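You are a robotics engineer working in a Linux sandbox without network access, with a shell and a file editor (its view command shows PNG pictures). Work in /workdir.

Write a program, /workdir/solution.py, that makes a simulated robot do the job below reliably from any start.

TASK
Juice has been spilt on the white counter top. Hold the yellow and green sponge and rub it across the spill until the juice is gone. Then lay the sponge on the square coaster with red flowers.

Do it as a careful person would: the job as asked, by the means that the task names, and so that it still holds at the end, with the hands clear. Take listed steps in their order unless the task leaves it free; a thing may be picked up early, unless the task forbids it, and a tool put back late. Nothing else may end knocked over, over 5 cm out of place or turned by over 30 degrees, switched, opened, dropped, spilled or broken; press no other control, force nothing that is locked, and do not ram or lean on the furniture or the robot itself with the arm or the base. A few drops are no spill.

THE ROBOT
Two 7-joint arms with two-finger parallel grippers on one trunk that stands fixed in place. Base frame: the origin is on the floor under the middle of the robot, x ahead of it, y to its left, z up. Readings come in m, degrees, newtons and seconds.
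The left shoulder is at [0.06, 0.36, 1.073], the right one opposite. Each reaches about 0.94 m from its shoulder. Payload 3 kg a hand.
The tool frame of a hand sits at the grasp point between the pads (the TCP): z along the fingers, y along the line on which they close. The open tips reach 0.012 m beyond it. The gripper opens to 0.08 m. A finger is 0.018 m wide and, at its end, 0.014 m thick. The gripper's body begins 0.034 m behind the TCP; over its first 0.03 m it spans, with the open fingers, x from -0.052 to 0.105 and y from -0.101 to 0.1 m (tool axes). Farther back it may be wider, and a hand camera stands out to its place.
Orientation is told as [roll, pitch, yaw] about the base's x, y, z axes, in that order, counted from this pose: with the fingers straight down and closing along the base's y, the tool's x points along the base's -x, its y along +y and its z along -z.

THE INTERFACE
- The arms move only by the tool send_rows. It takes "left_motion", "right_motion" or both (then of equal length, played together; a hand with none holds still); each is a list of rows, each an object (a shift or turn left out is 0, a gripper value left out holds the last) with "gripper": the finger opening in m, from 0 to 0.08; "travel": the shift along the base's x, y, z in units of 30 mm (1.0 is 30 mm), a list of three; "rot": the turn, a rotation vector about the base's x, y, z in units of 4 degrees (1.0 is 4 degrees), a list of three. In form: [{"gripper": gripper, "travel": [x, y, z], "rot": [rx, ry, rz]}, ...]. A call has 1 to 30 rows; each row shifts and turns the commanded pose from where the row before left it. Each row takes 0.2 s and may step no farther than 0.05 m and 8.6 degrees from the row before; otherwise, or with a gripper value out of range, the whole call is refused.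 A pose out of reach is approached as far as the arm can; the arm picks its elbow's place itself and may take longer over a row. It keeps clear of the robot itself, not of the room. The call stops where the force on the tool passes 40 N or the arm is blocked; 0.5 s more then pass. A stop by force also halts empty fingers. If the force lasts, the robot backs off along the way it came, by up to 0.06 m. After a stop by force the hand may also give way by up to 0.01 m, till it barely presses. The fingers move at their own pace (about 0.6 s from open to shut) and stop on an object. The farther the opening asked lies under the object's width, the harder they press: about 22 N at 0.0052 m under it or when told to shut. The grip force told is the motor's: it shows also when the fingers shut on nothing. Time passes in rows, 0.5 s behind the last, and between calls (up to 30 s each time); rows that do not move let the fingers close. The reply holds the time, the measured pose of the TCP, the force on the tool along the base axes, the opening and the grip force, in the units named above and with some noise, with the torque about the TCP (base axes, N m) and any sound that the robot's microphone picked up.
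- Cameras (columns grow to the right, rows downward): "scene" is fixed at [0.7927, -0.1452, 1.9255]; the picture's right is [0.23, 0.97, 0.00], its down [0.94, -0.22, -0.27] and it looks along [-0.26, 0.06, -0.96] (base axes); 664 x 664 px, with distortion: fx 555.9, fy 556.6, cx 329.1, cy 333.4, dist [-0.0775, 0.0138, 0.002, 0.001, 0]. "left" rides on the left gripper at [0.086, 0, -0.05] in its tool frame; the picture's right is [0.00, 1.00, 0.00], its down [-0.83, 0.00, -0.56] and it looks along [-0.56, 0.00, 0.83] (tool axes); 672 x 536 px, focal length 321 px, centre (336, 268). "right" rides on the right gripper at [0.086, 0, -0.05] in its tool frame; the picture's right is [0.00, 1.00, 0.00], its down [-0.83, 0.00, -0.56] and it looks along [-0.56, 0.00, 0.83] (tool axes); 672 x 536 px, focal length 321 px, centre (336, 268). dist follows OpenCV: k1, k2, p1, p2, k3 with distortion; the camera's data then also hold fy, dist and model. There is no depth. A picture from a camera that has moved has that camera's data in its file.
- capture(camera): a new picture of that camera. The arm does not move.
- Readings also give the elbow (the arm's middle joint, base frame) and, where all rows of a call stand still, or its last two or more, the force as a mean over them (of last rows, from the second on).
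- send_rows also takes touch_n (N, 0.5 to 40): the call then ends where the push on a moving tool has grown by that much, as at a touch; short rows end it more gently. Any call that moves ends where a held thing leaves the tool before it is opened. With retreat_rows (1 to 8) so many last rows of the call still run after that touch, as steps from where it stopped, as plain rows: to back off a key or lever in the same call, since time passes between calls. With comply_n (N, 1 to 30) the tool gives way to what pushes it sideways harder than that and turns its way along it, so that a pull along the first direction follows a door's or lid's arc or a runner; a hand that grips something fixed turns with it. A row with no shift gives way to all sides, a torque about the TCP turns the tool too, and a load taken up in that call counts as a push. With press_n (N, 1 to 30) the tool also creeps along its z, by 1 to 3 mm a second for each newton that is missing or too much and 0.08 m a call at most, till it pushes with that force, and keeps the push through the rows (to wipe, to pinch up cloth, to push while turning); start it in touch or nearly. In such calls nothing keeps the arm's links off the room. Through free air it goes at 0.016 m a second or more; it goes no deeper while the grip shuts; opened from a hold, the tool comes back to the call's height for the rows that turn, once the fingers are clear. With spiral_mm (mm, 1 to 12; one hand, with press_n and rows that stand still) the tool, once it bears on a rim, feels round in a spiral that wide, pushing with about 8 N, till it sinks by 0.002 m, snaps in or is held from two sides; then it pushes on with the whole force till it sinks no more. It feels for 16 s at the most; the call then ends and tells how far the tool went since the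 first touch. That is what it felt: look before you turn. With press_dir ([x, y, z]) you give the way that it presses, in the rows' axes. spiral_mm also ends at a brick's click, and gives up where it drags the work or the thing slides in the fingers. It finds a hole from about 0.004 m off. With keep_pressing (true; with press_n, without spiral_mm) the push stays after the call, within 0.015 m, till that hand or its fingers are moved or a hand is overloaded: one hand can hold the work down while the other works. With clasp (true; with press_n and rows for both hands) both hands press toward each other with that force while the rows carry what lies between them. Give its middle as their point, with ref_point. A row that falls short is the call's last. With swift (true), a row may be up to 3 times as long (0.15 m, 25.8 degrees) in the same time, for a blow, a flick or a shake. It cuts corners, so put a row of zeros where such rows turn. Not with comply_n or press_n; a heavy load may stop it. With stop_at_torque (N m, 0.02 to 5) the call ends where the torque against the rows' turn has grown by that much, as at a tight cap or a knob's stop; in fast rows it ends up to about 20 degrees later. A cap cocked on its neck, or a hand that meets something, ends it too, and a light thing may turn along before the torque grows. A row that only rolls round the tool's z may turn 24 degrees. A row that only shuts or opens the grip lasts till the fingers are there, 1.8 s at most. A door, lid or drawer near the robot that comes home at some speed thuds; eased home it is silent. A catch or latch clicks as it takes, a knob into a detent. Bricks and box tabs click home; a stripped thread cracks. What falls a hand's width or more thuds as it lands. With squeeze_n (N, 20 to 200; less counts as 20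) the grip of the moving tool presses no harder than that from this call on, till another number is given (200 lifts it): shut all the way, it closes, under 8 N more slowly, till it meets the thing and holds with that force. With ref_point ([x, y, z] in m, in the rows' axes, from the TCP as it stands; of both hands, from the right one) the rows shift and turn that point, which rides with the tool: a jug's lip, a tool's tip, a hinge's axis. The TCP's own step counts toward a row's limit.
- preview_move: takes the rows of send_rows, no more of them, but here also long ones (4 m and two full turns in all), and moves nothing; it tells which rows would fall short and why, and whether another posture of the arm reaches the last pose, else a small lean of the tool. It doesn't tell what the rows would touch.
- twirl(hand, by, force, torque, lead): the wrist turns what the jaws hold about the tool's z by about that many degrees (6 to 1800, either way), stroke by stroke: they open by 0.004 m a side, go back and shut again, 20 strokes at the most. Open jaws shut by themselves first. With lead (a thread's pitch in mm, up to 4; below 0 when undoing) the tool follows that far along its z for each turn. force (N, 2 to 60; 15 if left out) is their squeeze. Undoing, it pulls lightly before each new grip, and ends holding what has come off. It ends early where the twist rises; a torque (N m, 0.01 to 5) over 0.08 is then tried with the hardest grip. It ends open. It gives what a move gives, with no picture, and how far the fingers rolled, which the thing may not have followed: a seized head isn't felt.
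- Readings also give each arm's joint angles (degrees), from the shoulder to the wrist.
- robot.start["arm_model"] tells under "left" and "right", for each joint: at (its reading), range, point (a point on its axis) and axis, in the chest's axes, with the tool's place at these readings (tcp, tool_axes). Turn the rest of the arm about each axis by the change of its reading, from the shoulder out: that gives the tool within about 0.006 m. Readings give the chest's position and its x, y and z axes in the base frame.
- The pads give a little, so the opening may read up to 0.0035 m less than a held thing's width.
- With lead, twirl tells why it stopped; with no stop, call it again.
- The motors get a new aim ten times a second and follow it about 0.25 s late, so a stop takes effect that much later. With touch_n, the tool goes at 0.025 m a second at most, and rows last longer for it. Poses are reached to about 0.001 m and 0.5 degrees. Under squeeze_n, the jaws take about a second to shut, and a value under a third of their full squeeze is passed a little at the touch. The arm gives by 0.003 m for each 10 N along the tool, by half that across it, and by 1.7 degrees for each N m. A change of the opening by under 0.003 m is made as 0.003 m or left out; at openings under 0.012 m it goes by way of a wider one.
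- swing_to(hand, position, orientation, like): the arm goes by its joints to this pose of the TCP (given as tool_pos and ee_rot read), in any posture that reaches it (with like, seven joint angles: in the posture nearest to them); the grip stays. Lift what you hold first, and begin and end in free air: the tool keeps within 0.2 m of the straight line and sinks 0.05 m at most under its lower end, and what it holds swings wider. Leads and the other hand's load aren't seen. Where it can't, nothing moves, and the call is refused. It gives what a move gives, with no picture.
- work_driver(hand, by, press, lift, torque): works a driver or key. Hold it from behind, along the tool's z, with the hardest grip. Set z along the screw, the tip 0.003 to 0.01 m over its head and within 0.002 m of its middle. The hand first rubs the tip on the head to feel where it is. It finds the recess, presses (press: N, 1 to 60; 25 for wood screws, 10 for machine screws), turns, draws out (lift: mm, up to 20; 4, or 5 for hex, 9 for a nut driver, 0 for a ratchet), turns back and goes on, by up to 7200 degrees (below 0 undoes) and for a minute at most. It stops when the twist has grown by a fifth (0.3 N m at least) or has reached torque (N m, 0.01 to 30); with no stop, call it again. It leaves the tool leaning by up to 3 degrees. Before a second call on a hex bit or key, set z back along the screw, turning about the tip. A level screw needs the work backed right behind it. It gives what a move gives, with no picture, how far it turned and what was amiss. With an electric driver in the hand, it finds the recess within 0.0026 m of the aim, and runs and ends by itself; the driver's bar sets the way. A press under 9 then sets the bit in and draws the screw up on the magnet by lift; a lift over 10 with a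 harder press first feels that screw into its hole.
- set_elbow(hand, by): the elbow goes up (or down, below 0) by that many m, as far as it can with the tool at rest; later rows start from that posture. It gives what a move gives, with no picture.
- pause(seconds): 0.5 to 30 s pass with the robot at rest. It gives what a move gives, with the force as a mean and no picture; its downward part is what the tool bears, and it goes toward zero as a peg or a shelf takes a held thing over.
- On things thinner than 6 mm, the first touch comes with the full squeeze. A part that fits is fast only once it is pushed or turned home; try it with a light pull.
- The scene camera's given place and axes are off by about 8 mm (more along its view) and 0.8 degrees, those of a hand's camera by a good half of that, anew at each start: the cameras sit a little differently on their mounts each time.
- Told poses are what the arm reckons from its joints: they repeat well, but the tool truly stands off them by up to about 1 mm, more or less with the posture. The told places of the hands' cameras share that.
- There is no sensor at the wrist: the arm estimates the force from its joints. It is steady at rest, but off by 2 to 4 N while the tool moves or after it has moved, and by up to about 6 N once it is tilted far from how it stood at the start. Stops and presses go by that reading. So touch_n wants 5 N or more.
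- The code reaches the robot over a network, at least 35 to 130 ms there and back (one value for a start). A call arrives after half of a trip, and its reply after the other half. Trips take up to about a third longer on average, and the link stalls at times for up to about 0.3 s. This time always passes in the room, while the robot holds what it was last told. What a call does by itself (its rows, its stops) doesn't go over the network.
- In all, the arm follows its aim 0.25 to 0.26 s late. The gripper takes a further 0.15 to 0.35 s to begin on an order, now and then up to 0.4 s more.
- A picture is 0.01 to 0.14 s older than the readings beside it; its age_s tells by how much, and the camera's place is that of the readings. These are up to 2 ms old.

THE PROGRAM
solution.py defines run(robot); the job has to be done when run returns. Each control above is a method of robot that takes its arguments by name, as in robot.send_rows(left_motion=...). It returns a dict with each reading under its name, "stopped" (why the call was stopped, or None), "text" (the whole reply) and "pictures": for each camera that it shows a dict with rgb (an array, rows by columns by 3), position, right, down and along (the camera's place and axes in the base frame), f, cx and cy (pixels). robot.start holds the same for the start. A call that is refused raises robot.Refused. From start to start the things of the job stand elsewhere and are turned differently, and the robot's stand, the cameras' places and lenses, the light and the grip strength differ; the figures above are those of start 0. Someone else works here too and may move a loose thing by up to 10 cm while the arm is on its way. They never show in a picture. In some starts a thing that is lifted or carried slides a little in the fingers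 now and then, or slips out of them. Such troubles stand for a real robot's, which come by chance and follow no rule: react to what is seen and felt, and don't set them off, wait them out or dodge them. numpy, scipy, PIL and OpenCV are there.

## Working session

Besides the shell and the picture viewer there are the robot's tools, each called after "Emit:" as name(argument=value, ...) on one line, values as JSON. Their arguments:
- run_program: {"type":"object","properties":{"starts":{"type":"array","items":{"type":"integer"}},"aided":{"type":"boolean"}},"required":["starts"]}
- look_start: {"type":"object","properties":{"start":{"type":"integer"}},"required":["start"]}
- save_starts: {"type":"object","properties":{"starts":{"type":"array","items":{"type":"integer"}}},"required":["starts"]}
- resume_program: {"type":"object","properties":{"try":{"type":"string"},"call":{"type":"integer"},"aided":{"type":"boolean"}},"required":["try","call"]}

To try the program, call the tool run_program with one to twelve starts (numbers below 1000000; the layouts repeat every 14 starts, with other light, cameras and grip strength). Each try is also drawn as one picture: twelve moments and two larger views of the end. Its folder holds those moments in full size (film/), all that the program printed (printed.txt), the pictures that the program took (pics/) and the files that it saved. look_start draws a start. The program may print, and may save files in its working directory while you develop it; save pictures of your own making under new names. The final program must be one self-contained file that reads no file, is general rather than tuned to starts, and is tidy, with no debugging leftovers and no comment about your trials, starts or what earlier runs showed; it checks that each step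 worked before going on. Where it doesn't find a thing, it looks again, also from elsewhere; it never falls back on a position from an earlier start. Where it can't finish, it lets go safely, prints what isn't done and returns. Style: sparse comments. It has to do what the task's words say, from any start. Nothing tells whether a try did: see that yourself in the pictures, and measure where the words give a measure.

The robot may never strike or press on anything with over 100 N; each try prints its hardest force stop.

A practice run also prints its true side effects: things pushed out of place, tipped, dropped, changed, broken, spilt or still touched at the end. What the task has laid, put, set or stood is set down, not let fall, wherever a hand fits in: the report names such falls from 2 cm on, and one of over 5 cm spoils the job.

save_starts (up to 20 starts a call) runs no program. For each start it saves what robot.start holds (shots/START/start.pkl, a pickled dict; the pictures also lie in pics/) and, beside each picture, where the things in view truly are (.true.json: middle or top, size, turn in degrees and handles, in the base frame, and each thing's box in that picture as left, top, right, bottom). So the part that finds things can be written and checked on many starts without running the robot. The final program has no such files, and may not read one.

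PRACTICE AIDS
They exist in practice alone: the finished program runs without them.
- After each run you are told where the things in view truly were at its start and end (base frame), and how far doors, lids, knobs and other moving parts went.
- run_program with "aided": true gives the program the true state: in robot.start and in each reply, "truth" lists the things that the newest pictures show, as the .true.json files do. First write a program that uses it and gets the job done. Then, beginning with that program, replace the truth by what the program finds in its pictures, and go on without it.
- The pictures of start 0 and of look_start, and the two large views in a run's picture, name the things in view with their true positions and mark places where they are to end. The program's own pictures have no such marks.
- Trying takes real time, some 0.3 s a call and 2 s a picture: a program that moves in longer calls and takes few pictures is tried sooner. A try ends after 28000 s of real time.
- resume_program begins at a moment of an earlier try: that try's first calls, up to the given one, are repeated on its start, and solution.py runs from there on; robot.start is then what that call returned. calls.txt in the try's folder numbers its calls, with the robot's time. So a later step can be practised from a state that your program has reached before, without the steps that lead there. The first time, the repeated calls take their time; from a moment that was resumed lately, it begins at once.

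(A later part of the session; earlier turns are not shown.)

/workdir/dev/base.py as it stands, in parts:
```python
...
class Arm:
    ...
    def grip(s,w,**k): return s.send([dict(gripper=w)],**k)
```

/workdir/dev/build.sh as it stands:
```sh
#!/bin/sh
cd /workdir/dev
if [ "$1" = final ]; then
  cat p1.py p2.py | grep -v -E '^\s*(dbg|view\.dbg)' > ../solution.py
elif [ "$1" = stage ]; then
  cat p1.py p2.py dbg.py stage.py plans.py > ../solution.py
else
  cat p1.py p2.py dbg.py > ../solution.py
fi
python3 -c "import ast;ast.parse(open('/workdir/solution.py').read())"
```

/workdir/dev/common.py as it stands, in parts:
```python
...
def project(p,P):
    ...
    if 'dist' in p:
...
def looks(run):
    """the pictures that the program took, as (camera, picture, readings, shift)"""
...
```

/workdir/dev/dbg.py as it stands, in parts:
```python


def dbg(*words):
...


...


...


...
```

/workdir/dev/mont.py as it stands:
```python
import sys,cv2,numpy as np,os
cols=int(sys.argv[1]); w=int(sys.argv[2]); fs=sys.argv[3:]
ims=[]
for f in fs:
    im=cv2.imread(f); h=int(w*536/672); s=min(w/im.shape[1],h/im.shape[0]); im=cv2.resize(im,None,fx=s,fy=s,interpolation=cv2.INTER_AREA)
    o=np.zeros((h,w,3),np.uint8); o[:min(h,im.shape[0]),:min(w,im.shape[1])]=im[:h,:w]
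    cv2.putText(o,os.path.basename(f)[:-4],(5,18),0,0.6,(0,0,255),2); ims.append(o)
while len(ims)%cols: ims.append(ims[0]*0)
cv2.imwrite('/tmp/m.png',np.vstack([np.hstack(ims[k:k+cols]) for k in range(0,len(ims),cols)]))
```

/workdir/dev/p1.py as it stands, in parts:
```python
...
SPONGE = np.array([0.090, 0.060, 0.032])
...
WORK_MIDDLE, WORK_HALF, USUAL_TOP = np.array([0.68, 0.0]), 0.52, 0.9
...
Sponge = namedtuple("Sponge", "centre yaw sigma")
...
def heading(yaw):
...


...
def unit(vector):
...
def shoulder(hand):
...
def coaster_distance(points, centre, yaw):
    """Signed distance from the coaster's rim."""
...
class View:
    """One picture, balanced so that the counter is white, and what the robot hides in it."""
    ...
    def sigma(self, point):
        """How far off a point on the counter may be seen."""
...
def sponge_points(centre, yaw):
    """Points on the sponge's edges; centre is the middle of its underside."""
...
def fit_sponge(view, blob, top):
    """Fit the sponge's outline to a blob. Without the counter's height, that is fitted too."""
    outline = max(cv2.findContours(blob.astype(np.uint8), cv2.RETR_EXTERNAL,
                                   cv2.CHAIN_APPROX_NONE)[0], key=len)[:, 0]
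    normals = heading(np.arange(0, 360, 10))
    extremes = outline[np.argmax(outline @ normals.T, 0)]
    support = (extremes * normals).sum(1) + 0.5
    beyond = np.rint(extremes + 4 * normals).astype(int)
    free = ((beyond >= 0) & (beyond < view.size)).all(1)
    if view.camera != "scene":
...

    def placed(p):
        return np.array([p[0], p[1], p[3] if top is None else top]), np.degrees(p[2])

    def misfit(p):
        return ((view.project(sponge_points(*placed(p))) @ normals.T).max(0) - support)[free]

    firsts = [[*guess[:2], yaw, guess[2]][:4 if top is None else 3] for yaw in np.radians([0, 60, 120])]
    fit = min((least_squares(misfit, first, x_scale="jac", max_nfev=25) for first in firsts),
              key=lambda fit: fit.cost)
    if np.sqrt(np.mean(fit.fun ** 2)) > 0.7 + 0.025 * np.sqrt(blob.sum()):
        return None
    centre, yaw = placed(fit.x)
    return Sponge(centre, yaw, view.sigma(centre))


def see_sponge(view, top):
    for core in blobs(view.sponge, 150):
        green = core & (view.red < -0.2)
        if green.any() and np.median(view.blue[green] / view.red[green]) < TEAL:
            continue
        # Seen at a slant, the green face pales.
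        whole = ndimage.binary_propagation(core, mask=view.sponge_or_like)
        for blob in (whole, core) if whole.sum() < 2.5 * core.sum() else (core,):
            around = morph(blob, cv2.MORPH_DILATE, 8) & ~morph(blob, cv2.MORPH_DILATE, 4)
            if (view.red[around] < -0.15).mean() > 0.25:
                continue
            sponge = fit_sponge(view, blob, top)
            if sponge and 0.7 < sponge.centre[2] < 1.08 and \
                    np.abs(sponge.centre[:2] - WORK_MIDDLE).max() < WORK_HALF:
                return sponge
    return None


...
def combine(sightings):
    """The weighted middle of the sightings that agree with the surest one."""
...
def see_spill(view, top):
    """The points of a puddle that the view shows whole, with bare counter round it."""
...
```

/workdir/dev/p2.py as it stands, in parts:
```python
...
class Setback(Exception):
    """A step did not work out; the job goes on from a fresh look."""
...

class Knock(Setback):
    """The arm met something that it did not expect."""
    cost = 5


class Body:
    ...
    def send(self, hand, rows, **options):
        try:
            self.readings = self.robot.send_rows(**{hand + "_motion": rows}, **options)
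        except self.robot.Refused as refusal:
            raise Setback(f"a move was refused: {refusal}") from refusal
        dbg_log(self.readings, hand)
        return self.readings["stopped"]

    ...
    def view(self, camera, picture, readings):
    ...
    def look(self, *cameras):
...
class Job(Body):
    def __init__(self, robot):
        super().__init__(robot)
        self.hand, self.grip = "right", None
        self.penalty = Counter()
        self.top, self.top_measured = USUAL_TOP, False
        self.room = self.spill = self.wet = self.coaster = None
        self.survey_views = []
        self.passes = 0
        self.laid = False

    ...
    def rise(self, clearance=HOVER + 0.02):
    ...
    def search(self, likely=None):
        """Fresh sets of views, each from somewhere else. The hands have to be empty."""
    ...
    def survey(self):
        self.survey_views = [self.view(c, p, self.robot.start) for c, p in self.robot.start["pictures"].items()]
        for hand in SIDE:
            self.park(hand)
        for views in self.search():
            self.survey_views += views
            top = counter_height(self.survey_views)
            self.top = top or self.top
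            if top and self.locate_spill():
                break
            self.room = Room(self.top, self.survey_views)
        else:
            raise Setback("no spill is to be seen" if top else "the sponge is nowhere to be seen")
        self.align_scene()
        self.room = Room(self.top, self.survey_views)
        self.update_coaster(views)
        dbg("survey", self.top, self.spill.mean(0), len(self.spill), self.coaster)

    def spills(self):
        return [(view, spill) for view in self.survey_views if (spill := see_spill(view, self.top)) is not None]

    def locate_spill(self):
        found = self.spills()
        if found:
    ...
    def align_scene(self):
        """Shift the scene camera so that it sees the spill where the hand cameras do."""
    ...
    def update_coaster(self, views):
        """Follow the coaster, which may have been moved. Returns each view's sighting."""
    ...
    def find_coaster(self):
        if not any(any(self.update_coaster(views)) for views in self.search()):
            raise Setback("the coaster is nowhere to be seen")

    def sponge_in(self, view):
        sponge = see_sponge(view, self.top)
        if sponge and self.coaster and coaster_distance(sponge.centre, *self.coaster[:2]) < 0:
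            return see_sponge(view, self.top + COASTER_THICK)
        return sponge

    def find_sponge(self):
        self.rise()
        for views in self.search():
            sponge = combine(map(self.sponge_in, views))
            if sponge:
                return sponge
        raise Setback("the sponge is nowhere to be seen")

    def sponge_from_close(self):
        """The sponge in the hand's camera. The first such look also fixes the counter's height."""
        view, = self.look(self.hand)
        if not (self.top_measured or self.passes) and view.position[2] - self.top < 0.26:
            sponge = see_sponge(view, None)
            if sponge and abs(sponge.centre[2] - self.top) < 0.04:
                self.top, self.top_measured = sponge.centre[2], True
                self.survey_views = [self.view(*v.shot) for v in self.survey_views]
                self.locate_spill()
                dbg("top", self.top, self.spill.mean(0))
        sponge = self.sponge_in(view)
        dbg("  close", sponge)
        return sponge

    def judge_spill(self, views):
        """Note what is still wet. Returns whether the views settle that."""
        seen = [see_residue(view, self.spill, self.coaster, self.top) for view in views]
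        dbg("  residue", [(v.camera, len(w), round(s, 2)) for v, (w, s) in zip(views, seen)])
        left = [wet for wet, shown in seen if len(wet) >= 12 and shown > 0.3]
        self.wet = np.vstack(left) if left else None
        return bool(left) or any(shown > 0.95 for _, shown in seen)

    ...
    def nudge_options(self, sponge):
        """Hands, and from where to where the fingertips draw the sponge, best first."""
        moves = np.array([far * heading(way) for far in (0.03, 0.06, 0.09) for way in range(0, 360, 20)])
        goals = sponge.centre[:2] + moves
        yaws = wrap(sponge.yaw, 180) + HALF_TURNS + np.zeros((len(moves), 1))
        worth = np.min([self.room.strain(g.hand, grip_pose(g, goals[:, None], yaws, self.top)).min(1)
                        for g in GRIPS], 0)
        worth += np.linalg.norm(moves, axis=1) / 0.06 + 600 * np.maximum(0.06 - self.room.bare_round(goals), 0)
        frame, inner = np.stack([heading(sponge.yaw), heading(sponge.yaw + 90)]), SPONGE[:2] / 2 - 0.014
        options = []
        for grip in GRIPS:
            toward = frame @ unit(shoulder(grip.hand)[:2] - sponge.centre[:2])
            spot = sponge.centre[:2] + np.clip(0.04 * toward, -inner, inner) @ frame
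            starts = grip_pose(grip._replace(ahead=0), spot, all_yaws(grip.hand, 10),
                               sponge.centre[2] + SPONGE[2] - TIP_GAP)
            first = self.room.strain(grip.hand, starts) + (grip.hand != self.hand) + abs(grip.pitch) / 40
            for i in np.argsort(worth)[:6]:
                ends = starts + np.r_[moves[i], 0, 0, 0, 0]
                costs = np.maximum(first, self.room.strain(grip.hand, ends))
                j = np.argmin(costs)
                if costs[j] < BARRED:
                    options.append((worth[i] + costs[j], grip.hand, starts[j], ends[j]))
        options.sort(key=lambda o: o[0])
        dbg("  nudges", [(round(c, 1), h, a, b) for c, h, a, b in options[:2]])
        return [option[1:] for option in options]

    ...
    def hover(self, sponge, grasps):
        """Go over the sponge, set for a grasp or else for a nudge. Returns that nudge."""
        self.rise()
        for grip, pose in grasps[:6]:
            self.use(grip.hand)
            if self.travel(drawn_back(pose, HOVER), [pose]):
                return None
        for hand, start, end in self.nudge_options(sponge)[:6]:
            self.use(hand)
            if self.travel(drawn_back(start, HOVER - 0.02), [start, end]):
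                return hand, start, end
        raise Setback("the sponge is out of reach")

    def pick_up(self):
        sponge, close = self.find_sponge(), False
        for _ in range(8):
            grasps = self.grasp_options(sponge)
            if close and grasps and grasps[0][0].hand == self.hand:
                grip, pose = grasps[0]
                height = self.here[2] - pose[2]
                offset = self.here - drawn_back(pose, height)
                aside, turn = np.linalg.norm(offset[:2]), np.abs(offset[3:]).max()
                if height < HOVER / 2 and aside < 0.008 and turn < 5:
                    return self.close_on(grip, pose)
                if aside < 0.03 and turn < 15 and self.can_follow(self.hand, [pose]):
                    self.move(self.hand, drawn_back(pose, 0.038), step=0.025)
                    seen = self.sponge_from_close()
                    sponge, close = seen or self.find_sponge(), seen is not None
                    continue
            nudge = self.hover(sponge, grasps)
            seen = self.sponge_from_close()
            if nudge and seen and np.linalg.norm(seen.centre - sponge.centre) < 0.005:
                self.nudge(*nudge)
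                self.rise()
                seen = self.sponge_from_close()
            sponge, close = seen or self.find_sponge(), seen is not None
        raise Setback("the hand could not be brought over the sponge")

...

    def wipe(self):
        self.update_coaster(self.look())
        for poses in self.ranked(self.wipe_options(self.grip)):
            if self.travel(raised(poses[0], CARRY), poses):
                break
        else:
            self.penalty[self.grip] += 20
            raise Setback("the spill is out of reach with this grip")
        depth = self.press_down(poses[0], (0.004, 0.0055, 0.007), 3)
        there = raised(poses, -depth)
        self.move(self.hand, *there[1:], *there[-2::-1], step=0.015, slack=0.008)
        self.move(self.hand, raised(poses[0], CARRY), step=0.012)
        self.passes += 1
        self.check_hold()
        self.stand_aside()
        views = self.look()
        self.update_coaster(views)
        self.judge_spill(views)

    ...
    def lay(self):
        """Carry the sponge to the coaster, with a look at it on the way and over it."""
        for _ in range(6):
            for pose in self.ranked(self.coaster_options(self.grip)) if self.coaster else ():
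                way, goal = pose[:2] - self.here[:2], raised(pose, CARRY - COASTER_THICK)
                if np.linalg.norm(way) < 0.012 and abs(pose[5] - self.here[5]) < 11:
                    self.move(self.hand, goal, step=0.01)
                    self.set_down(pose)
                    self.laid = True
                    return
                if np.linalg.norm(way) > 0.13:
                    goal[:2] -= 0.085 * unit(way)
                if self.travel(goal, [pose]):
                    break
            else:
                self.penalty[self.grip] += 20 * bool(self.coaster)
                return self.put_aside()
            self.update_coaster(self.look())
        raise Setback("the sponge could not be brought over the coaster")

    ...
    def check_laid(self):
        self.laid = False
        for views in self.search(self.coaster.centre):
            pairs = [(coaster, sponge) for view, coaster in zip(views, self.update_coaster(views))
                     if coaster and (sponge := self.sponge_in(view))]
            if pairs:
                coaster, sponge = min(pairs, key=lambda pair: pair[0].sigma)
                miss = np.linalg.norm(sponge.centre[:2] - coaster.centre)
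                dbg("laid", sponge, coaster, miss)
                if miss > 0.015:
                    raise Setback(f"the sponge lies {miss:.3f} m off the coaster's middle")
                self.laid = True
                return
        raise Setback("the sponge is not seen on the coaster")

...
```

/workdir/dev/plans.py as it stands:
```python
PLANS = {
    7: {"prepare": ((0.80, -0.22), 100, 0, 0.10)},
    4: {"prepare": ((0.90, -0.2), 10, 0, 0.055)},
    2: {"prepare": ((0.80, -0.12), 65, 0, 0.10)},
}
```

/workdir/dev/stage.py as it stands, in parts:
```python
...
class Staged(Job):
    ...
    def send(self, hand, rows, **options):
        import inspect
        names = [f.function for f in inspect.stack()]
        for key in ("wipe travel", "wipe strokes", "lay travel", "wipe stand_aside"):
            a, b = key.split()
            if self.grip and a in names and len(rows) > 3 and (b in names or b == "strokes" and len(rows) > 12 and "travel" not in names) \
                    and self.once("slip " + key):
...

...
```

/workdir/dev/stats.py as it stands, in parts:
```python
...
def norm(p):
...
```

```bash
cd /workdir; grep -v "^left_\|^time\|^ri" runs/013_start30/debug.txt | cut -c1-220 | head -40; echo ......; awk '/STAGED/{f=1} f' runs/013_start35/debug.txt | grep -v "^left_\|^time\|^ri" | cut -c1-200 | head -60
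```

```text
STAGE prepare ((0.8, -0.12), 65, 0, 0.1)
    2.7 right [0.3399, -0.4502, 1.3304] [0.2, -12.3, 48.4] F [0.4, 2.1, -1.5] g 0.08 0.0 q4 121.1 q7 -50.9 
    6.0 left [0.341, 0.4485, 1.3307] [-0.2, -11.9, -47.9] F [0.1, 1.8, -0.5] g 0.08 0.0 q4 120.9 q7 -50.2 
  look 0 ['scene', 'right', 'left']
  coaster [('scene', [0.483, 0.097], 0.0247, [0.95, 0.13, 1.0]), ('right', [0.474, 0.09], 0.017, [0.64, 0.11, 1.0]), ('left', [0.485, 0.099], 0.0091, [0.66, 0.1, 1.0])]
survey 0.9086017941229522 [0.7222 0.0127] 1022 Coaster(centre=array([0.4826, 0.097 ]), yaw=36, sigma=0.00908197507232446, score=0.66178375)
  look 3 ['scene', 'right', 'left']
  options [(0.2, 'right', -10, 13), (0.2, 'right', -10, 193), (0.4, 'right', -19, 13), (0.8, 'right', 0, 13)]
  route 0 [0. 3. 3. 3. 3.]
    17.6 right [0.7312, -0.1882, 1.0298] [-0.1, -10.0, 13.2] F [-0.3, 0.8, -0.9] g 0.08 0.1 q4 97.2 q7 0.2 
  look 6 ['right']
top 0.9158380574430647 [0.7177 0.0166]
  close Sponge(centre=array([ 0.7303, -0.1846,  0.9158]), yaw=13.236564936256077, sigma=0.0057882004962393685)
  options [(-3.8, 'right', -10, 13), (0.2, 'right', -10, 193), (0.4, 'right', -19, 13), (0.9, 'right', 0, 13)]
    19.9 right [0.7276, -0.186, 0.9748] [-0.1, -10.1, 13.3] F [-0.3, 0.1, -1.2] g 0.08 0.0 q4 101.2 q7 0.1 
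  look 7 ['right']
  close None
    21.7 right [0.7224, -0.1871, 1.0355] [-0.1, -10.1, 13.3] F [1.5, 1.6, -2.1] g 0.08 0.1 q4 99.3 q7 0.5 
  look 8 ['scene', 'right', 'left']
  options [(-3.8, 'right', -10, 13), (0.2, 'right', -10, 193), (0.4, 'right', -19, 13), (0.9, 'right', 0, 13)]
  route 0 [0. 3. 3. 3. 3.]
    23.9 right [0.7331, -0.187, 1.0369] [-0.1, -10.1, 13.3] F [0.0, 0.7, -0.3] g 0.08 0.0 q4 96.3 q7 0.2 
  look 11 ['right']
  close Sponge(centre=array([ 0.7419, -0.1846,  0.9158]), yaw=13.415450796877353, sigma=0.0029843110023974042)
  options [(-3.8, 'right', -10, 13), (0.2, 'right', -10, 193), (0.4, 'right', -19, 13), (0.9, 'right', 0, 13)]
    25.4 right [0.7392, -0.1861, 0.975] [-0.1, -10.1, 13.3] F [-0.1, 0.0, -1.1] g 0.08 0.0 q4 98.2 q7 -0.1 
  look 12 ['right']
  close None
    27.0 right [0.7334, -0.1873, 1.0358] [-0.1, -10.1, 13.3] F [-0.6, 0.1, -1.9] g 0.08 0.1 q4 96.4 q7 0.3 
  look 13 ['scene', 'right', 'left']
  options [(-3.8, 'right', -10, 13), (0.2, 'right', -10, 193), (0.4, 'right', -19, 13), (0.9, 'right', 0, 13)]
  route 0 [0. 3. 3. 3. 3.]
    29.2 right [0.7334, -0.1875, 1.0365] [-0.1, -10.1, 13.3] F [0.1, 0.3, -0.9] g 0.08 0.2 q4 96.3 q7 0.3 
  look 16 ['right']
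  close Sponge(centre=array([ 0.7417, -0.185 ,  0.9158]), yaw=13.40709830193616, sigma=0.0029782647931791686)
  options [(-3.8, 'right', -10, 13), (0.2, 'right', -10, 193), (0.4, 'right', -19, 13), (0.9, 'right', 0, 13)]
    30.8 right [0.7383, -0.1863, 0.9747] [-0.1, -10.1, 13.3] F [-0.4, -0.4, -0.7] g 0.08 0.1 q4 98.4 q7 -0.8 
  look 17 ['right']
  close None
    32.4 right [0.7333, -0.1879, 1.0346] [-0.1, -10.1, 13.3] F [1.6, 1.5, -1.8] g 0.08 0.1 q4 96.6 q7 -0.4 
......
STAGED {'name': 'sponge', 'centre': [0.9, -0.202, 0.926], 'corners': [[0.921, -0.152, 0.939], [0.862, -0.164, 0.927], [0.88, -0.252, 0.939], [0.938, -0.24, 0.927]], 'top_z': 0.942}
  look 12 ['scene', 'right', 'left']
  options []
  nudges [(2.3, 'right', array([  0.8824,  -0.2042,   0.9583,   0.    ,  30.    , 160.    ]), array([  0.7924,  -0.2042,   0.9583,   0.    ,  30.    , 160.    ])), (2.3, 'right', array([  0.8824,  -0.
  route 0 [   0.     3.  1227.1    3.     3. ]
    69.6 right [0.8612, -0.1968, 1.0389] [0.2, 29.9, 160.2] F [0.4, -0.2, -0.5] g 0.0796 0.1 q4 72.8 q7 -155.5 
  look 15 ['right']
  close Sponge(centre=array([ 0.8999, -0.2023,  0.9114]), yaw=101.25508771165244, sigma=0.0028722848858717762)
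    72.2 right [0.861, -0.197, 1.0388] [0.1, 30.0, 160.1] F [-0.4, -0.2, 0.2] g 0.0142 0.1 q4 72.9 q7 -155.5 
    74.4 right [0.883, -0.2051, 0.9651] [0.1, 30.0, 160.1] F [-1.4, -0.2, 0.6] g 0.0142 0.1 q4 68.1 q7 -155.7 
    75.6 right [0.8828, -0.205, 0.9653] [0.1, 30.0, 160.1] F [-1.4, -0.4, 0.2] g 0.0142 0.0 q4 68.2 q7 -155.8 
    76.8 right [0.8827, -0.2049, 0.9574] [0.1, 30.0, 160.1] F [-1.1, 0.9, 0.5] g 0.0142 0.1 q4 68.3 q7 -155.7 
    77.9 right [0.8827, -0.2049, 0.9573] [0.1, 30.0, 160.1] F [-1.1, 0.9, 0.7] g 0.0142 0.1 q4 68.3 q7 -155.7 
    78.7 right [0.8826, -0.2044, 0.9554] [0.1, 30.0, 160.1] F [-0.9, 0.6, 1.4] g 0.0142 0.0 q4 68.4 q7 -155.7 
    79.9 right [0.8825, -0.2044, 0.9551] [0.1, 30.0, 160.1] F [-0.8, 0.6, 1.4] g 0.0142 0.0 q4 68.4 q7 -155.7 
    80.7 right [0.8826, -0.2047, 0.954] [0.1, 30.0, 160.1] F [-1.1, -0.1, 3.3] g 0.0142 0.0 q4 68.3 q7 -155.7 
    81.8 right [0.8826, -0.2047, 0.954] [0.1, 30.0, 160.1] F [-1.1, 0.0, 3.1] g 0.0142 0.1 q4 68.3 q7 -155.7 
    84.8 right [0.793, -0.2061, 0.9521] [0.1, 30.0, 160.1] F [0.0, 0.1, -1.3] g 0.0142 0.0 q4 97.6 q7 -158.0 
    86.2 right [0.7929, -0.2056, 0.9896] [0.1, 30.0, 160.1] F [-0.9, 0.2, -1.6] g 0.0142 0.1 q4 97.0 q7 -157.5 
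    88.4 right [0.7929, -0.2055, 0.9895] [0.1, 30.0, 160.1] F [-0.9, 0.3, -1.4] g 0.08 0.0 q4 97.0 q7 -157.5 
    89.4 right [0.7811, -0.2012, 1.0322] [0.1, 29.9, 160.1] F [-0.9, 0.4, -1.0] g 0.08 0.2 q4 98.4 q7 -155.4 
  look 16 ['right']
  close None
  look 17 ['scene', 'right', 'left']
    95.7 right [0.3404, -0.4507, 1.3322] [-0.1, -12.3, 48.0] F [0.0, 0.2, 0.6] g 0.08 0.1 q4 118.5 q7 -93.6 
  look 20 ['scene', 'right', 'left']
  options [(3.7, 'right', 36, 123), (3.7, 'right', 41, 123), (3.9, 'right', 30, 123), (4.3, 'right', -19, -57)]
  route 0 [  0.4   3.4 982.5   3.4   3.4]
    101.5 right [0.8334, -0.1755, 1.0358] [0.4, 35.7, 122.8] F [0.1, 0.1, -2.1] g 0.08 0.1 q4 60.6 q7 -110.9 
  look 23 ['right']
  close None
  look 24 ['scene', 'right', 'left']
    107.1 right [0.3394, -0.4519, 1.3309] [0.0, -12.3, 48.2] F [0.3, 0.4, 0.0] g 0.08 0.1 q4 119.0 q7 -91.6 
  look 27 ['scene', 'right', 'left']
  options [(3.7, 'right', 36, 123), (3.7, 'right', 41, 123), (3.9, 'right', 30, 123), (4.3, 'right', -19, -57)]
  route 0 [  0.4   3.4 982.8   3.5   3.4]
    112.8 right [0.8324, -0.1753, 1.0362] [0.4, 35.7, 122.7] F [-0.6, 0.9, -1.7] g 0.08 0.1 q4 61.0 q7 -109.0 
  look 30 ['right']
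  close None
  look 31 ['scene', 'right', 'left']
    118.8 right [0.3378, -0.4512, 1.3308] [-0.2, -12.4, 48.0] F [0.2, 0.4, 1.3] g 0.08 0.1 q4 119.7 q7 -88.6 
  look 34 ['scene', 'right', 'left']
  options [(3.8, 'right', 41, 122), (3.9, 'right', 36, 122), (4.1, 'right', 30, 122), (4.5, 'right', -19, -58)]
  route 0 [  0.3   3.3 984.5   3.3   3.3]
    125.5 right [0.8281, -0.1654, 1.0364] [-0.1, 40.9, 121.7] F [0.1, 0.4, -2.1] g 0.08 0.2 q4 58.7 q7 -78.6 
  look 37 ['right']
  close None
  look 38 ['scene', 'right', 'left']
    131.9 right [0.3406, -0.4524, 1.3302] [0.0, -12.0, 48.2] F [-0.5, -0.7, 1.6] g 0.08 0.1 q4 119.4 q7 -86.7 
  look 41 ['scene', 'right', 'left']
  options [(3.7, 'right', 36, 123), (3.7, 'right', 41, 123), (3.9, 'right', 30, 123), (4.3, 'right', -19, -57)]
  route 0 [  0.5   3.4 983.4   3.5   3.4]
    137.6 right [0.8338, -0.1752, 1.0342] [0.4, 35.9, 122.9] F [0.1, 1.5, -2.4] g 0.08 0.0 q4 57.0 q7 -82.7 
  look 44 ['right']
  close None
  look 45 ['scene', 'right', 'left']
    143.3 right [0.3388, -0.4526, 1.3301] [-0.2, -12.3, 48.2] F [0.3, 0.9, 0.1] g 0.08 0.1 q4 119.8 q7 -87.4 
  look 48 ['scene', 'right', 'left']
  options [(3.9, 'right', 41, 121), (3.9, 'right', 36, 121), (4.1, 'right', 30, 121), (4.6, 'right', -19, -59)]
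  route 0 [  0.3   3.3 986.7   3.3   3.3]
```

```bash
cd /workdir; grep -v "^left_\|^time\|^ri" runs/012_start30/debug.txt | cut -c1-200 | sed -n 5,18p; grep -E "^top|close" runs/013_start18/debug.txt | head -4 | cut -c1-150;  grep -E "^top|close" runs/012_start18/debug.txt | head -4 | cut -c1-150; cd dev; python3 mont.py 3 440 $(ls ../runs/013_start30/pics/*right.png | sed -n '4,5p') $(ls ../runs/012_start30/pics/*right.png | sed -n '5p') $(ls ../runs/013_start35/pics/*right.png | sed -n '13,15p')
```

```text
  coaster [('scene', [0.483, 0.097], 0.0246, [0.94, 0.13, 1.0]), ('right', [0.473, 0.088], 0.0169, [0.63, 0.11, 1.0]), ('left', [0.485, 0.099], 0.0091, [0.67, 0.09, 1.0])]
survey 0.9097490025041625 [0.7216 0.0134] 1014 Coaster(centre=array([0.4824, 0.0966]), yaw=36, sigma=0.00912274968492447, score=0.6697648)
  look 3 ['scene', 'right', 'left']
  options [(0.0, 'right', 0, 13), (0.0, 'right', 0, 193), (0.2, 'right', -10, 13), (0.2, 'right', -10, 193)]
  route 0 [0. 3. 3. 3. 3.]
    19.9 right [0.7386, -0.1847, 1.0302] [-0.3, 0.2, 13.3] F [-0.5, 0.3, -0.3] g 0.08 0.1 q4 82.9 q7 0.1 
  look 6 ['right']
top 0.9130223508834652 [0.7196 0.0152]
  close Sponge(centre=array([ 0.7435, -0.1836,  0.913 ]), yaw=13.395670419085592, lie='flat', sigma=0.002889065638901801)
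  options [(-4.0, 'right', 0, 13), (0.0, 'right', 0, 193), (0.2, 'right', -10, 13), (0.2, 'right', -10, 193)]
    22.8 right [0.7438, -0.1842, 0.9716] [-0.2, 0.0, 13.2] F [-0.9, -0.5, 0.5] g 0.08 0.1 q4 85.7 q7 -0.1 
  look 7 ['right']
  close Sponge(centre=array([ 0.7425, -0.1838,  0.913 ]), yaw=13.480171979790757, lie='flat', sigma=0.002658784467693522)
  options [(-4.0, 'right', 0, 13), (0.0, 'right', 0, 193), (0.2, 'right', -10, 13), (0.2, 'right', -10, 193)]
top 0.9139072939181416 [0.7558 0.0536]
  close Sponge(centre=array([ 0.9398, -0.2058,  0.9179]), yaw=-24.628978939161538, sigma=0.002833399834567954)
  close None
  close Sponge(centre=array([ 0.9391, -0.206 ,  0.9179]), yaw=-24.442297814230326, sigma=0.0029728624399879204)
top 0.913700387215438 [0.756  0.0536]
  close Sponge(centre=array([ 0.9398, -0.206 ,  0.9177]), yaw=155.43270799324304, lie='flat', sigma=0.0028324855501851392)
  close None
  close Sponge(centre=array([ 0.9393, -0.2059,  0.9177]), yaw=-24.488860171754933, lie='flat', sigma=0.0029803473147075868)
```

View /tmp/m.png

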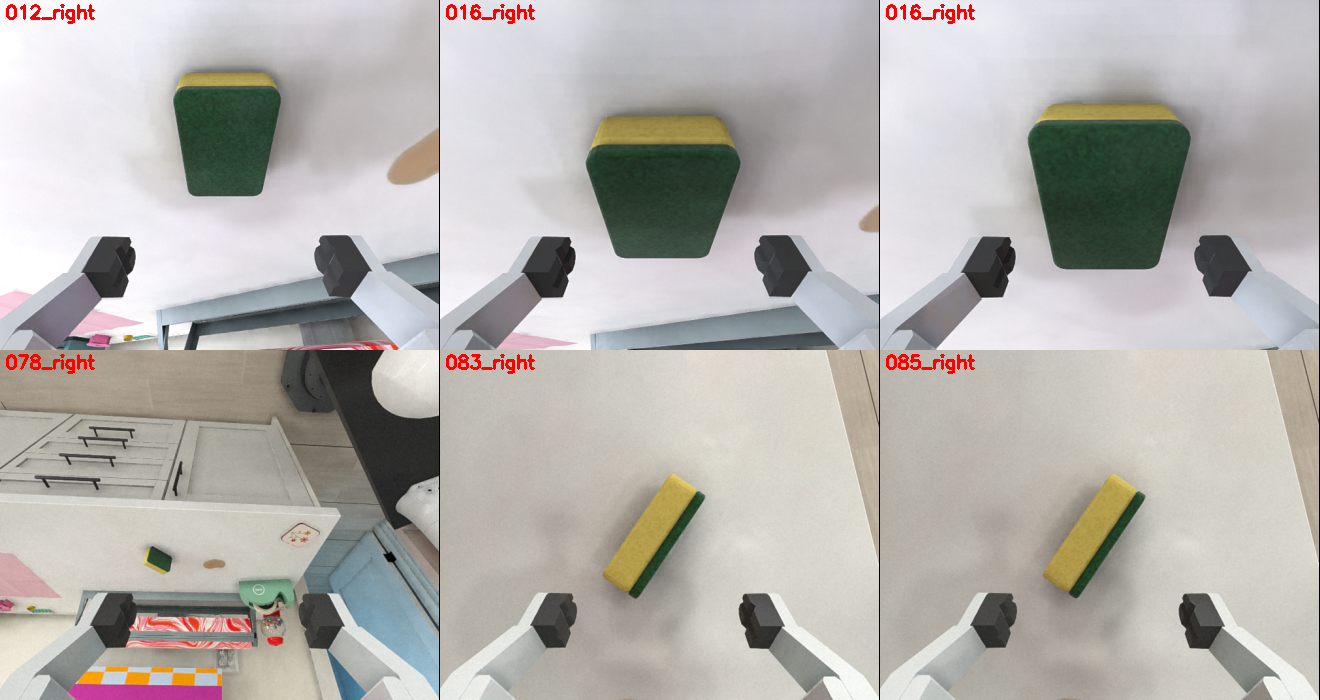

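```bash
cd /workdir/dev; python3 - <<'EOF'
s=open('p1.py').read()
s=s.replace('''    """Fit the sponge's outline to a blob. Without the counter's height, that is fitted too."""''',
'''    """Fit the sponge's outline to a blob, held loosely to the counter's height if that is known."""''')
old=s[s.index("    def placed(p):"):s.index("def see_sponge(")]
new='''    def misfit(p):
        pixels = view.project(sponge_points(p[:3], np.degrees(p[3])))
        return np.r_[((pixels @ normals.T).max(0) - support)[free], 1000 * (p[2] - top) if top else 0]

    fit = min((least_squares(misfit, [*guess, yaw], x_scale="jac", max_nfev=25)
               for yaw in np.radians([0, 60, 120])), key=lambda fit: fit.cost)
    if np.sqrt(np.mean(fit.fun ** 2)) > 0.7 + 0.025 * np.sqrt(blob.sum()):
        return None
    return Sponge(fit.x[:3], np.degrees(fit.x[3]), view.sigma(fit.x[:3]))


'''
s=s.replace(old,new)
open('p1.py','w').write(s)
EOF
cat > t13.py <<'EOF'
import sys,glob,os,re
from common import *
from p1 import *
from multiprocessing import Pool
def job(run):
    lines=open(f'/workdir/runs/{run}/debug.txt').read().split('\n')
    idx=[];last=None;top=0.91
    for l in lines:
        if l.startswith('  look'): last=int(l.split()[1])
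        if l.startswith('survey'): top=float(l.split()[1])
        if l.startswith('  close'): idx.append(last)
    L=looks(run); out=[]
    for i in idx[:4]:
        if i>=len(L): break
        v=View(*L[i]); a=see_sponge(v,top); b=see_sponge(v,None)
        out.append('%s%d/%d:%s(%s)'%('' if L[i][3] is not None else '!',(v.position[2]-0.91)*100,L[i][2][v.camera+'_ee_rot'][1],a and round((a.centre[2]-0.91)*1000,1),b and round((b.centre[2]-0.91)*1000,1)))
        if a: top=a.centre[2]
    return run,' '.join(out)
if __name__=='__main__':
    R=[r.split('/')[-1] for r in sorted(glob.glob('/workdir/runs/00[89]_*')+glob.glob('/workdir/runs/01[012]_*')+glob.glob('/workdir/runs/013_start[13][08]'))]
    for r in Pool(2).map(job,R): print(*r)
EOF
time python3 t13.py
```

```text
008_start0 13/-19:2.0(2.1) 7/-19:0.8(0.8)
008_start1 13/-18:-1.9(-1.8) 7/-19:-0.7(-0.6)
008_start13 13/-18:0.8(1.0) 21/40:4.2(4.7) 15/40:1.7(1.6) 14/-19:1.7(1.7)
008_start2 15/-10:1.7(2.3) 9/-9:0.8(0.8)
008_start5 14/-10:2.4(2.5) 8/-10:0.8(0.8)
008_start7 15/-9:2.0(2.2) 9/-10:0.8(0.8)
009_start106 15/-10:1.7(1.9) 9/-10:0.3(0.3)
009_start107 13/-19:1.5(1.6) 7/-19:0.3(0.3)
009_start111 13/-18:1.3(2.0) 8/-18:0.8(0.8) 21/35:2.4(2.6) 15/36:0.2(0.1)
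009_start112 13/-18:0.9(1.5) 7/-19:0.7(0.7)
009_start115 15/-10:1.6(1.7) 9/-10:0.1(0.1)
009_start118 21/40:3.0(4.1) 15/41:1.9(1.8)
009_start123 
009_start124 18/40:0.3(2.0) 15/40:1.1(1.1)
010_start1001 15/-10:1.7(2.2) 10/-10:0.4(0.3)
010_start123 21/41:3.3(4.8) 16/40:2.2(2.1)
010_start2002 13/-19:0.6(1.1) 8/-19:0.4(0.4)
010_start3004 16/0:2.9(2.7) 10/0:0.2(0.2)
010_start4013 14/-19:1.4(1.4) 7/-18:0.3(0.3)
010_start5555 21/40:4.4(5.7) 16/41:1.9(1.8)
010_start60606 14/-18:1.7(1.7) 8/-18:1.0(1.0)
010_start77777 15/-9:2.1(2.2) 9/-9:0.7(0.7)
011_start14 13/-19:None(None) 13/-18:1.4(1.7) 7/-18:0.5(0.5) 13/-18:1.6(1.7)
011_start16 15/-9:2.0(2.3) 9/-9:0.8(0.7) 15/-10:2.2(2.3) 9/-9:0.7(0.7)
011_start17 15/-9:2.2(2.3) 9/-10:1.0(1.0) 15/-10:2.1(2.2) 9/-10:0.8(0.8)
011_start19 20/35:1.3(2.4) 15/-10:1.7(1.7) 9/-10:0.4(0.4) 15/-10:1.8(1.9)
011_start21 14/-9:2.8(3.1) 8/-9:0.9(0.9) 14/-9:1.4(1.5) 8/-9:0.0(0.0)
011_start22 14/-10:1.1(1.2) 8/-10:-0.1(-0.1) 15/-9:1.1(1.2) 8/-9:-0.3(-0.3)
012_start18 21/40:2.4(3.7) 16/40:2.0(2.0) 22/40:4.3(4.7) 16/40:2.2(2.1)
012_start24 19/40:0.4(1.1) 14/40:-0.6(-0.6)
012_start30 16/0:2.8(3.0) 10/0:0.2(0.2)
012_start33 14/-10:1.1(1.6) 8/-10:-0.1(-0.1)
012_start35 16/0:0.7(0.9) 10/0:-0.5(-0.5)
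013_start18 21/40:2.7(3.9) 16/40:1.9(1.9) 22/40:4.3(4.7) 16/40:2.1(2.0)
013_start30 !15/-10:5.4(5.8) 9/-10:0.3(0.2) 15/-10:1.7(1.8) 9/-10:0.5(0.5)
real	0m24.882s
user	0m41.162s
sys	0m1.341s
```

```bash
cd /workdir/dev; python3 - <<'EOF'
s=open('p2.py').read()
old=s[s.index("    def sponge_in(self, view):"):s.index("    def judge_spill(")]
new='''    def find_sponge(self):
        self.rise()
        for views in self.search():
            sponge = combine(see_sponge(view, self.top) for view in views)
            if sponge:
                return sponge
        raise Impasse("the sponge is nowhere to be seen")

    def sponge_from_close(self):
        """The sponge in the hand's camera. From so near, it also gives the counter's true height."""
        view, = self.look(self.hand)
        sponge = see_sponge(view, self.top)
        dbg("  close", sponge)
        if not sponge or abs(sponge.centre[2] - self.top) > 0.035:
            return None
        if not self.coaster or coaster_distance(sponge.centre, *self.coaster[:2]) > 0.06:
            self.top = sponge.centre[2]
        return sponge

'''
s=s.replace(old,new)
s=s.replace("self.sponge_in(view)","see_sponge(view, self.top)")
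s=s.replace("self.top, self.top_measured = USUAL_TOP, False","self.top = USUAL_TOP")
s=s.replace('''    def wipe(self):
        self.update_coaster(self.look())
''','''    def wipe(self):
        if not self.passes:
            self.locate_spill()
        self.update_coaster(self.look())
''')
s=s.replace('''    def spills(self):
        return [(view, spill) for view in self.survey_views if (spill := see_spill(view, self.top)) is not None]
''','''    def spills(self):
        """The spill in each of the first views that shows it, with the cameras' places as now known."""
        self.survey_views = [self.view(*view.shot) for view in self.survey_views]
        return [(view, spill) for view in self.survey_views if (spill := see_spill(view, self.top)) is not None]
''')
s=s.replace('''class Knock(Setback):
    """The arm met something that it did not expect."""
''','''class Impasse(Setback):
    """The arm met something, or trying again did not help; the room is mapped anew, too."""
''').replace("Knock","Impasse")
for t in ('"no spill is to be seen"','"the coaster is nowhere','"the sponge is out of reach"','"the hand could not be brought over','"the sponge is not seen on','"the sponge could not be brought'):
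    assert "raise Setback("+t in s,t
    s=s.replace("raise Setback("+t,"raise Impasse("+t)
s=s.replace('''        frame, inner = np.stack([heading(sponge.yaw), heading(sponge.yaw + 90)]), SPONGE[:2] / 2 - 0.014
''','')
s=s.replace('''            toward = frame @ unit(shoulder(grip.hand)[:2] - sponge.centre[:2])
            spot = sponge.centre[:2] + np.clip(0.04 * toward, -inner, inner) @ frame
''','''            # Pressed any nearer to its edge, the sponge would roll over.
            toward = heading(sponge.yaw) @ unit(shoulder(grip.hand)[:2] - sponge.centre[:2])
            spot = sponge.centre[:2] + 0.015 * toward * heading(sponge.yaw)
''')
open('p2.py','w').write(s)
s=open('stage.py').read()
s=s.replace('''        import inspect
''','''        import inspect
        self.n_sent = getattr(self, "n_sent", 0) + 1
        if self.n_sent > 160:
            raise RuntimeError("too many calls")
''')
open('stage.py','w').write(s)
EOF
grep -n "def align_scene" -A9 p2.py; grep -n "def survey" -A24 p2.py
```

```text
230:    def align_scene(self):
231-        """Shift the scene camera so that it sees the spill where the hand cameras do."""
232-        found = self.spills()
233-        if any(view.camera in SIDE for view, _ in found):
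234-            self.shifts["scene"] = [view.axes @ np.r_[self.spill.mean(0) - spill.mean(0), 0]
235-                                    for view, spill in found if view.camera == "scene"]
236-        self.survey_views = [self.view(*view.shot) for view in self.survey_views]
237-
238-    def update_coaster(self, views):
239-        """Follow the coaster, which may have been moved. Returns each view's sighting."""
199:    def survey(self):
200-        self.survey_views = [self.view(c, p, self.robot.start) for c, p in self.robot.start["pictures"].items()]
201-        for hand in SIDE:
202-            self.park(hand)
203-        for views in self.search():
204-            self.survey_views += views
205-            top = counter_height(self.survey_views)
206-            self.top = top or self.top
207-            if top and self.locate_spill():
208-                break
209-            self.room = Room(self.top, self.survey_views)
210-        else:
211-            raise Impasse("no spill is to be seen" if top else "the sponge is nowhere to be seen")
212-        self.align_scene()
213-        self.room = Room(self.top, self.survey_views)
214-        self.update_coaster(views)
215-        dbg("survey", self.top, self.spill.mean(0), len(self.spill), self.coaster)
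216-
217-    def spills(self):
218-        """The spill in each of the first views that shows it, with the cameras' places as now known."""
219-        self.survey_views = [self.view(*view.shot) for view in self.survey_views]
220-        return [(view, spill) for view in self.survey_views if (spill := see_spill(view, self.top)) is not None]
221-
222-    def locate_spill(self):
223-        found = self.spills()
```

```bash
cd /workdir/dev; python3 - <<'EOF'
s=open('p2.py').read()
old=s[s.index("    def spills(self):"):s.index("    def update_coaster(")]
new='''    def locate_spill(self):
        """Place the spill from the first views, and shift the scene camera so that it agrees."""
        self.shifts["scene"] = []
        views = [self.view(*view.shot) for view in self.survey_views]
        found = [(view, spill) for view in views if (spill := see_spill(view, self.top)) is not None]
        if not found:
            return False
        found = max(([b for b in found if np.linalg.norm(a[1].mean(0) - b[1].mean(0)) < 0.07] for a in found),
                    key=len)
        whole = 0.85 * np.median([len(spill) for _, spill in found])
        best, self.spill = min((f for f in found if len(f[1]) >= whole),
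                               key=lambda f: f[0].sigma([*f[1].mean(0), self.top]))
        if best.camera != "scene":
            self.shifts["scene"] = [view.axes @ np.r_[self.spill.mean(0) - spill.mean(0), 0]
                                    for view, spill in found if view.camera == "scene"]
        self.survey_views, self.wet = [self.view(*view.shot) for view in views], self.spill
        dbg("  spill", self.top, self.spill.mean(0), [(v.camera, len(s)) for v, s in found])
        return True

'''
s=s.replace(old,new).replace("        self.align_scene()\n","")
open('p2.py','w').write(s)
EOF
sh build.sh stage
```

```text
(no output)
```

Emit:
run_program(starts=[35,18,30], aided=true)

```text
start 35: the program ran to its end; ended at 165 s after 121 calls; force stops 0; side effects: none; picture: runs/014_start35/film.png
truly, at the start (base frame, m): sponge middle [0.699, -0.255, 0.926]; floral coaster middle [0.43, 0.042, 0.912], turned 17.0 degrees; tape end middle [0.66, 0.277, 1.016], its own corners [[0.697, 0.265, 1.032], [0.636, 0.31, 1.003], [0.621, 0.29, 1.003], [0.683, 0.245, 1.032]], 100% lying open; tape hub middle [0.709, 0.24, 0.989], turned 54.0 degrees; tape roll middle [0.709, 0.24, 0.988], turned 54.0 degrees; tape dispenser middle [0.704, 0.244, 0.961], turned -36.0 degrees; gumball middle [0.738, 0.34, 1.022], turned -45.0 degrees; gumball middle [0.751, 0.333, 1.021], turned -45.0 degrees; gumball middle [0.728, 0.351, 1.021], turned -45.0 degrees; gumball middle [0.767, 0.328, 1.028], turned -45.0 degrees; gumball middle [0.743, 0.349, 1.011], turned -45.0 degrees; gumball middle [0.766, 0.344, 1.031], turned -45.0 degrees; gumball middle [0.757, 0.343, 1.011], turned -45.0 degrees; gumball middle [0.734, 0.361, 1.011], turned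 -45.0 degrees; gumball middle [0.77, 0.338, 1.017], turned -45.0 degrees; gumball middle [0.727, 0.371, 1.02], turned -45.0 degrees
truly, at the end (base frame, m): sponge middle [0.43, 0.045, 0.931]; floral coaster middle [0.43, 0.042, 0.912], turned 17.0 degrees
truly, parts that move: top left unit drawer slides from 0 (shut) to 475 (open) mm: 0 at the start, 0 to 0 on the way, 0 at the end; tear bar turns from 0 (shut) to 35 (open) degrees: -0.4 at the start, -0.4 to -0.4 on the way, -0.4 at the end; second left unit drawer slides from 0 (shut) to 475 (open) mm: 0 at the start, 0 to 0 on the way, 0 at the end
STAGE prepare ((0.8, -0.22), 100, 0, 0.1)
STAGED sponge [0.9, -0.2, 0.926]
Done. unused: {}

start 18: the program ran to its end; ended at 68 s after 56 calls; force stops 0; side effects: none; picture: runs/014_start18/film.png
truly, at the start (base frame, m): sponge middle [0.942, -0.206, 0.926]; floral coaster middle [0.537, 0.059, 0.912], turned -130.0 degrees; tape end middle [0.66, 0.348, 1.016], its own corners [[0.697, 0.335, 1.032], [0.636, 0.38, 1.003], [0.621, 0.36, 1.003], [0.683, 0.315, 1.032]], 100% lying open; tape hub middle [0.709, 0.311, 0.989], turned 54.0 degrees; tape roll middle [0.709, 0.311, 0.988], turned 54.0 degrees; tape dispenser middle [0.704, 0.315, 0.961], turned -36.0 degrees; gumball middle [0.738, 0.41, 1.022], turned -45.0 degrees; gumball middle [0.728, 0.422, 1.021], turned -45.0 degrees; gumball middle [0.751, 0.404, 1.021], turned -45.0 degrees; gumball middle [0.767, 0.399, 1.028], turned -45.0 degrees; gumball machine lid middle [0.759, 0.439, 1.107], turned -123.0 degrees; gumball middle [0.743, 0.42, 1.011], turned -45.0 degrees; gumball middle [0.766, 0.414, 1.031], turned -45.0 degrees; gumball middle [0.734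, 0.432, 1.011], turned -45.0 degrees; gumball middle [0.727, 0.442, 1.02], turned -45.0 degrees; gumball middle [0.77, 0.409, 1.017], turned -45.0 degrees
truly, at the end (base frame, m): sponge middle [0.971, -0.187, 0.926]; floral coaster middle [0.537, 0.059, 0.912], turned -130.0 degrees
truly, parts that move: top left unit drawer slides from 0 (shut) to 475 (open) mm: 0 at the start, 0 to 0 on the way, 0 at the end; tear bar turns from 0 (shut) to 35 (open) degrees: -0.5 at the start, -0.5 to -0.5 on the way, -0.5 at the end; second left unit drawer slides from 0 (shut) to 475 (open) mm: 0 at the start, 0 to 0 on the way, 0 at the end
STAGE prepare ((0.9, -0.2), 10, 0, 0.055)
STAGED sponge [0.971, -0.187, 0.926]
Setback: the sponge is out of reach
Setback: the sponge is out of reach
Setback: the sponge is out of reach
Not done: the juice is not wiped away and the sponge is not on the coaster. unused: {}

start 30: the program ran to its end; ended at 159 s after 126 calls; force stops 0; side effects: none; picture: runs/014_start30/film.png
truly, at the start (base frame, m): sponge middle [0.743, -0.183, 0.926]; floral coaster middle [0.487, 0.1, 0.912], turned 37.0 degrees; tape end middle [0.624, 0.312, 1.016], its own corners [[0.662, 0.3, 1.032], [0.601, 0.345, 1.003], [0.586, 0.325, 1.003], [0.647, 0.28, 1.032]], 100% lying open; tape hub middle [0.674, 0.276, 0.989], turned 54.0 degrees; tape roll middle [0.674, 0.276, 0.988], turned 54.0 degrees; tape dispenser middle [0.668, 0.28, 0.961], turned -36.0 degrees; gumball machine lid middle [0.724, 0.404, 1.107], turned -123.0 degrees; gumball middle [0.702, 0.375, 1.022], turned -45.0 degrees; gumball middle [0.716, 0.369, 1.021], turned -45.0 degrees; gumball middle [0.732, 0.364, 1.028], turned -45.0 degrees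; gumball middle [0.693, 0.387, 1.021], turned -45.0 degrees; gumball middle [0.73, 0.379, 1.031], turned -45.0 degrees; gumball middle [0.708, 0.385, 1.011], turned -45.0 degrees; gumball middle [0.746, 0.372, 1.027], turned -45.0 degrees; gumball middle [0.734, 0.374, 1.017], turned -45.0 degrees; gumball middle [0.721, 0.379, 1.011], turned -45.0 degrees
truly, at the end (base frame, m): sponge middle [0.487, 0.097, 0.931]; floral coaster middle [0.487, 0.1, 0.912], turned 37.0 degrees; gumball machine lid middle [0.724, 0.404, 1.107], turned -123.0 degrees; tape end middle [0.624, 0.312, 1.016], its own corners [[0.662, 0.3, 1.032], [0.601, 0.345, 1.003], [0.586, 0.325, 1.003], [0.647, 0.28, 1.032]], 100% lying open
truly, parts that move: top left unit drawer slides from 0 (shut) to 475 (open) mm: 0 at the start, 0 to 0 on the way, 0 at the end; tear bar turns from 0 (shut) to 35 (open) degrees: -0.4 at the start, -0.4 to -0.4 on the way, -0.4 at the end; first stirring spring turns from 0 (shut) to 100 (open) degrees: -0 at the start, -0 to -0 on the way, -0 at the end
STAGE prepare ((0.8, -0.12), 65, 0, 0.1)
STAGED sponge [0.881, -0.056, 0.926]
Done. unused: {}
```

```bash
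cd /workdir; for n in 35 30 18; do echo == $n; awk '/STAGED/{f=1} f' runs/014_start$n/debug.txt | grep -E "STAGED|options|nudges|close|preview|overlap" | sed 's/array//g; s/  */ /g' | cut -c1-230 | head -9; done; grep -h "  spill" runs/014_*/debug.txt
```

```text
== 35
STAGED {'name': 'sponge', 'centre': [0.9, -0.2, 0.926], 'corners': [[0.921, -0.15, 0.939], [0.862, -0.162, 0.927], [0.879, -0.25, 0.939], [0.938, -0.238, 0.939]], 'top_z': 0.942}
 options []
 nudges [(2.4, 'right', ([ 0.9012, -0.1965, 0.9543, 0. , 30. , 190. ]), ([ 0.8166, -0.2273, 0.9543, 0. , 30. , 190. ])), (2.4, 'right', ([ 0.9012, -0.1965, 0.9543, 0. , 30. , 190. ]), ([ 0.8112, -0.1965, 0.9543, 0. , 30. , 190. ])
 close Sponge(centre=([ 0.9002, -0.2002, 0.9135]), yaw=101.28235936803149, sigma=0.0028430270998807913)
 options []
 nudges [(2.4, 'right', ([ 0.9002, -0.2001, 0.9604, 0. , 30. , 190. ]), ([ 0.8156, -0.2308, 0.9604, 0. , 30. , 190. ])), (2.4, 'right', ([ 0.9002, -0.2001, 0.9604, 0. , 30. , 190. ]), ([ 0.8102, -0.2001, 0.9604, 0. , 30. , 190. ])
 close Sponge(centre=([ 0.9001, -0.2003, 0.9141]), yaw=101.173734091316, sigma=0.0028819006366534007)
 close Sponge(centre=([ 0.8181, -0.2315, 0.9142]), yaw=101.15648991258502, sigma=0.0028561239541530638)
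 options [(0.7, 'right', -10, -79), (0.8, 'right', -10, 101), (1.0, 'right', -19, -79), (1.3, 'right', -19, 101)]
== 30
STAGED {'name': 'sponge', 'centre': [0.881, -0.056, 0.926], 'corners': [[0.885, -0.003, 0.939], [0.833, -0.033, 0.913], [0.878, -0.11, 0.939], [0.93, -0.08, 0.913]], 'top_z': 0.942}
 options []
 nudges [(2.7, 'right', ([ 0.8789, -0.0536, 0.9556, 0. , 36. , 200. ]), ([ 0.8099, -0.1115, 0.9556, 0. , 36. , 200. ])), (2.7, 'right', ([ 0.8789, -0.0536, 0.9555, 0. , 41. , 190. ]), ([ 0.8099, -0.1115, 0.9555, 0. , 41. , 190. ])
 close Sponge(centre=([ 0.8823, -0.0576, 0.9129]), yaw=121.1414785388389, sigma=0.002784164549160956)
 options []
 nudges [(2.7, 'right', ([ 0.8808, -0.0551, 0.9599, 0. , 41. , 200. ]), ([ 0.8119, -0.113 , 0.9599, 0. , 41. , 200. ])), (2.7, 'right', ([ 0.8808, -0.0551, 0.9599, 0. , 41. , 200. ]), ([ 0.7962, -0.0859, 0.9599, 0. , 41. , 200. ])
 preview: right hand would fall short: row 3 (row 3: joint 3, 7 at its end (1 is at the shoulder); short by 0.013 m and 1.0 degrees; another posture of the arm reaches th
 preview: right hand would fall short: row 4 (row 4: joint 3, 7 at its end (1 is at the shoulder); short by 0.013 m and 1.0 degrees; another posture of the arm reaches th
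 preview: right hand would fall short: row 4 (row 4: joint 3, 7 at its end (1 is at the shoulder); short by 0.013 m and 1.0 degrees; another posture of the arm reaches th
== 18
STAGED {'name': 'sponge', 'centre': [0.971, -0.187, 0.926], 'corners': [[1.01, -0.149, 0.939], [0.922, -0.166, 0.939], [0.933, -0.225, 0.939], [1.021, -0.208, 0.939]], 'top_z': 0.942}
 options []
 nudges []
 options []
 nudges []
 options []
 nudges []
  spill 0.9028195703884804 [0.7675 0.0503] [('scene', 1049), ('right', 1035), ('left', 1067), ('scene', 1036), ('right', 904), ('left', 911)]
  spill 0.9085230568018845 [0.7226 0.0126] [('scene', 1027), ('right', 1044), ('left', 1025), ('scene', 1021), ('right', 927), ('left', 884)]
  spill 0.9104238843920388 [0.7212 0.0137] [('scene', 1027), ('right', 998), ('left', 1013), ('scene', 1020), ('right', 902), ('left', 876)]
  spill 0.9077027995011789 [ 0.7586 -0.0186] [('scene', 1025), ('right', 1026), ('scene', 1022), ('right', 925), ('left', 738)]
  spill 0.9108575160660178 [ 0.7554 -0.0221] [('scene', 1007), ('right', 1001), ('scene', 1005), ('right', 913), ('left', 729)]
```

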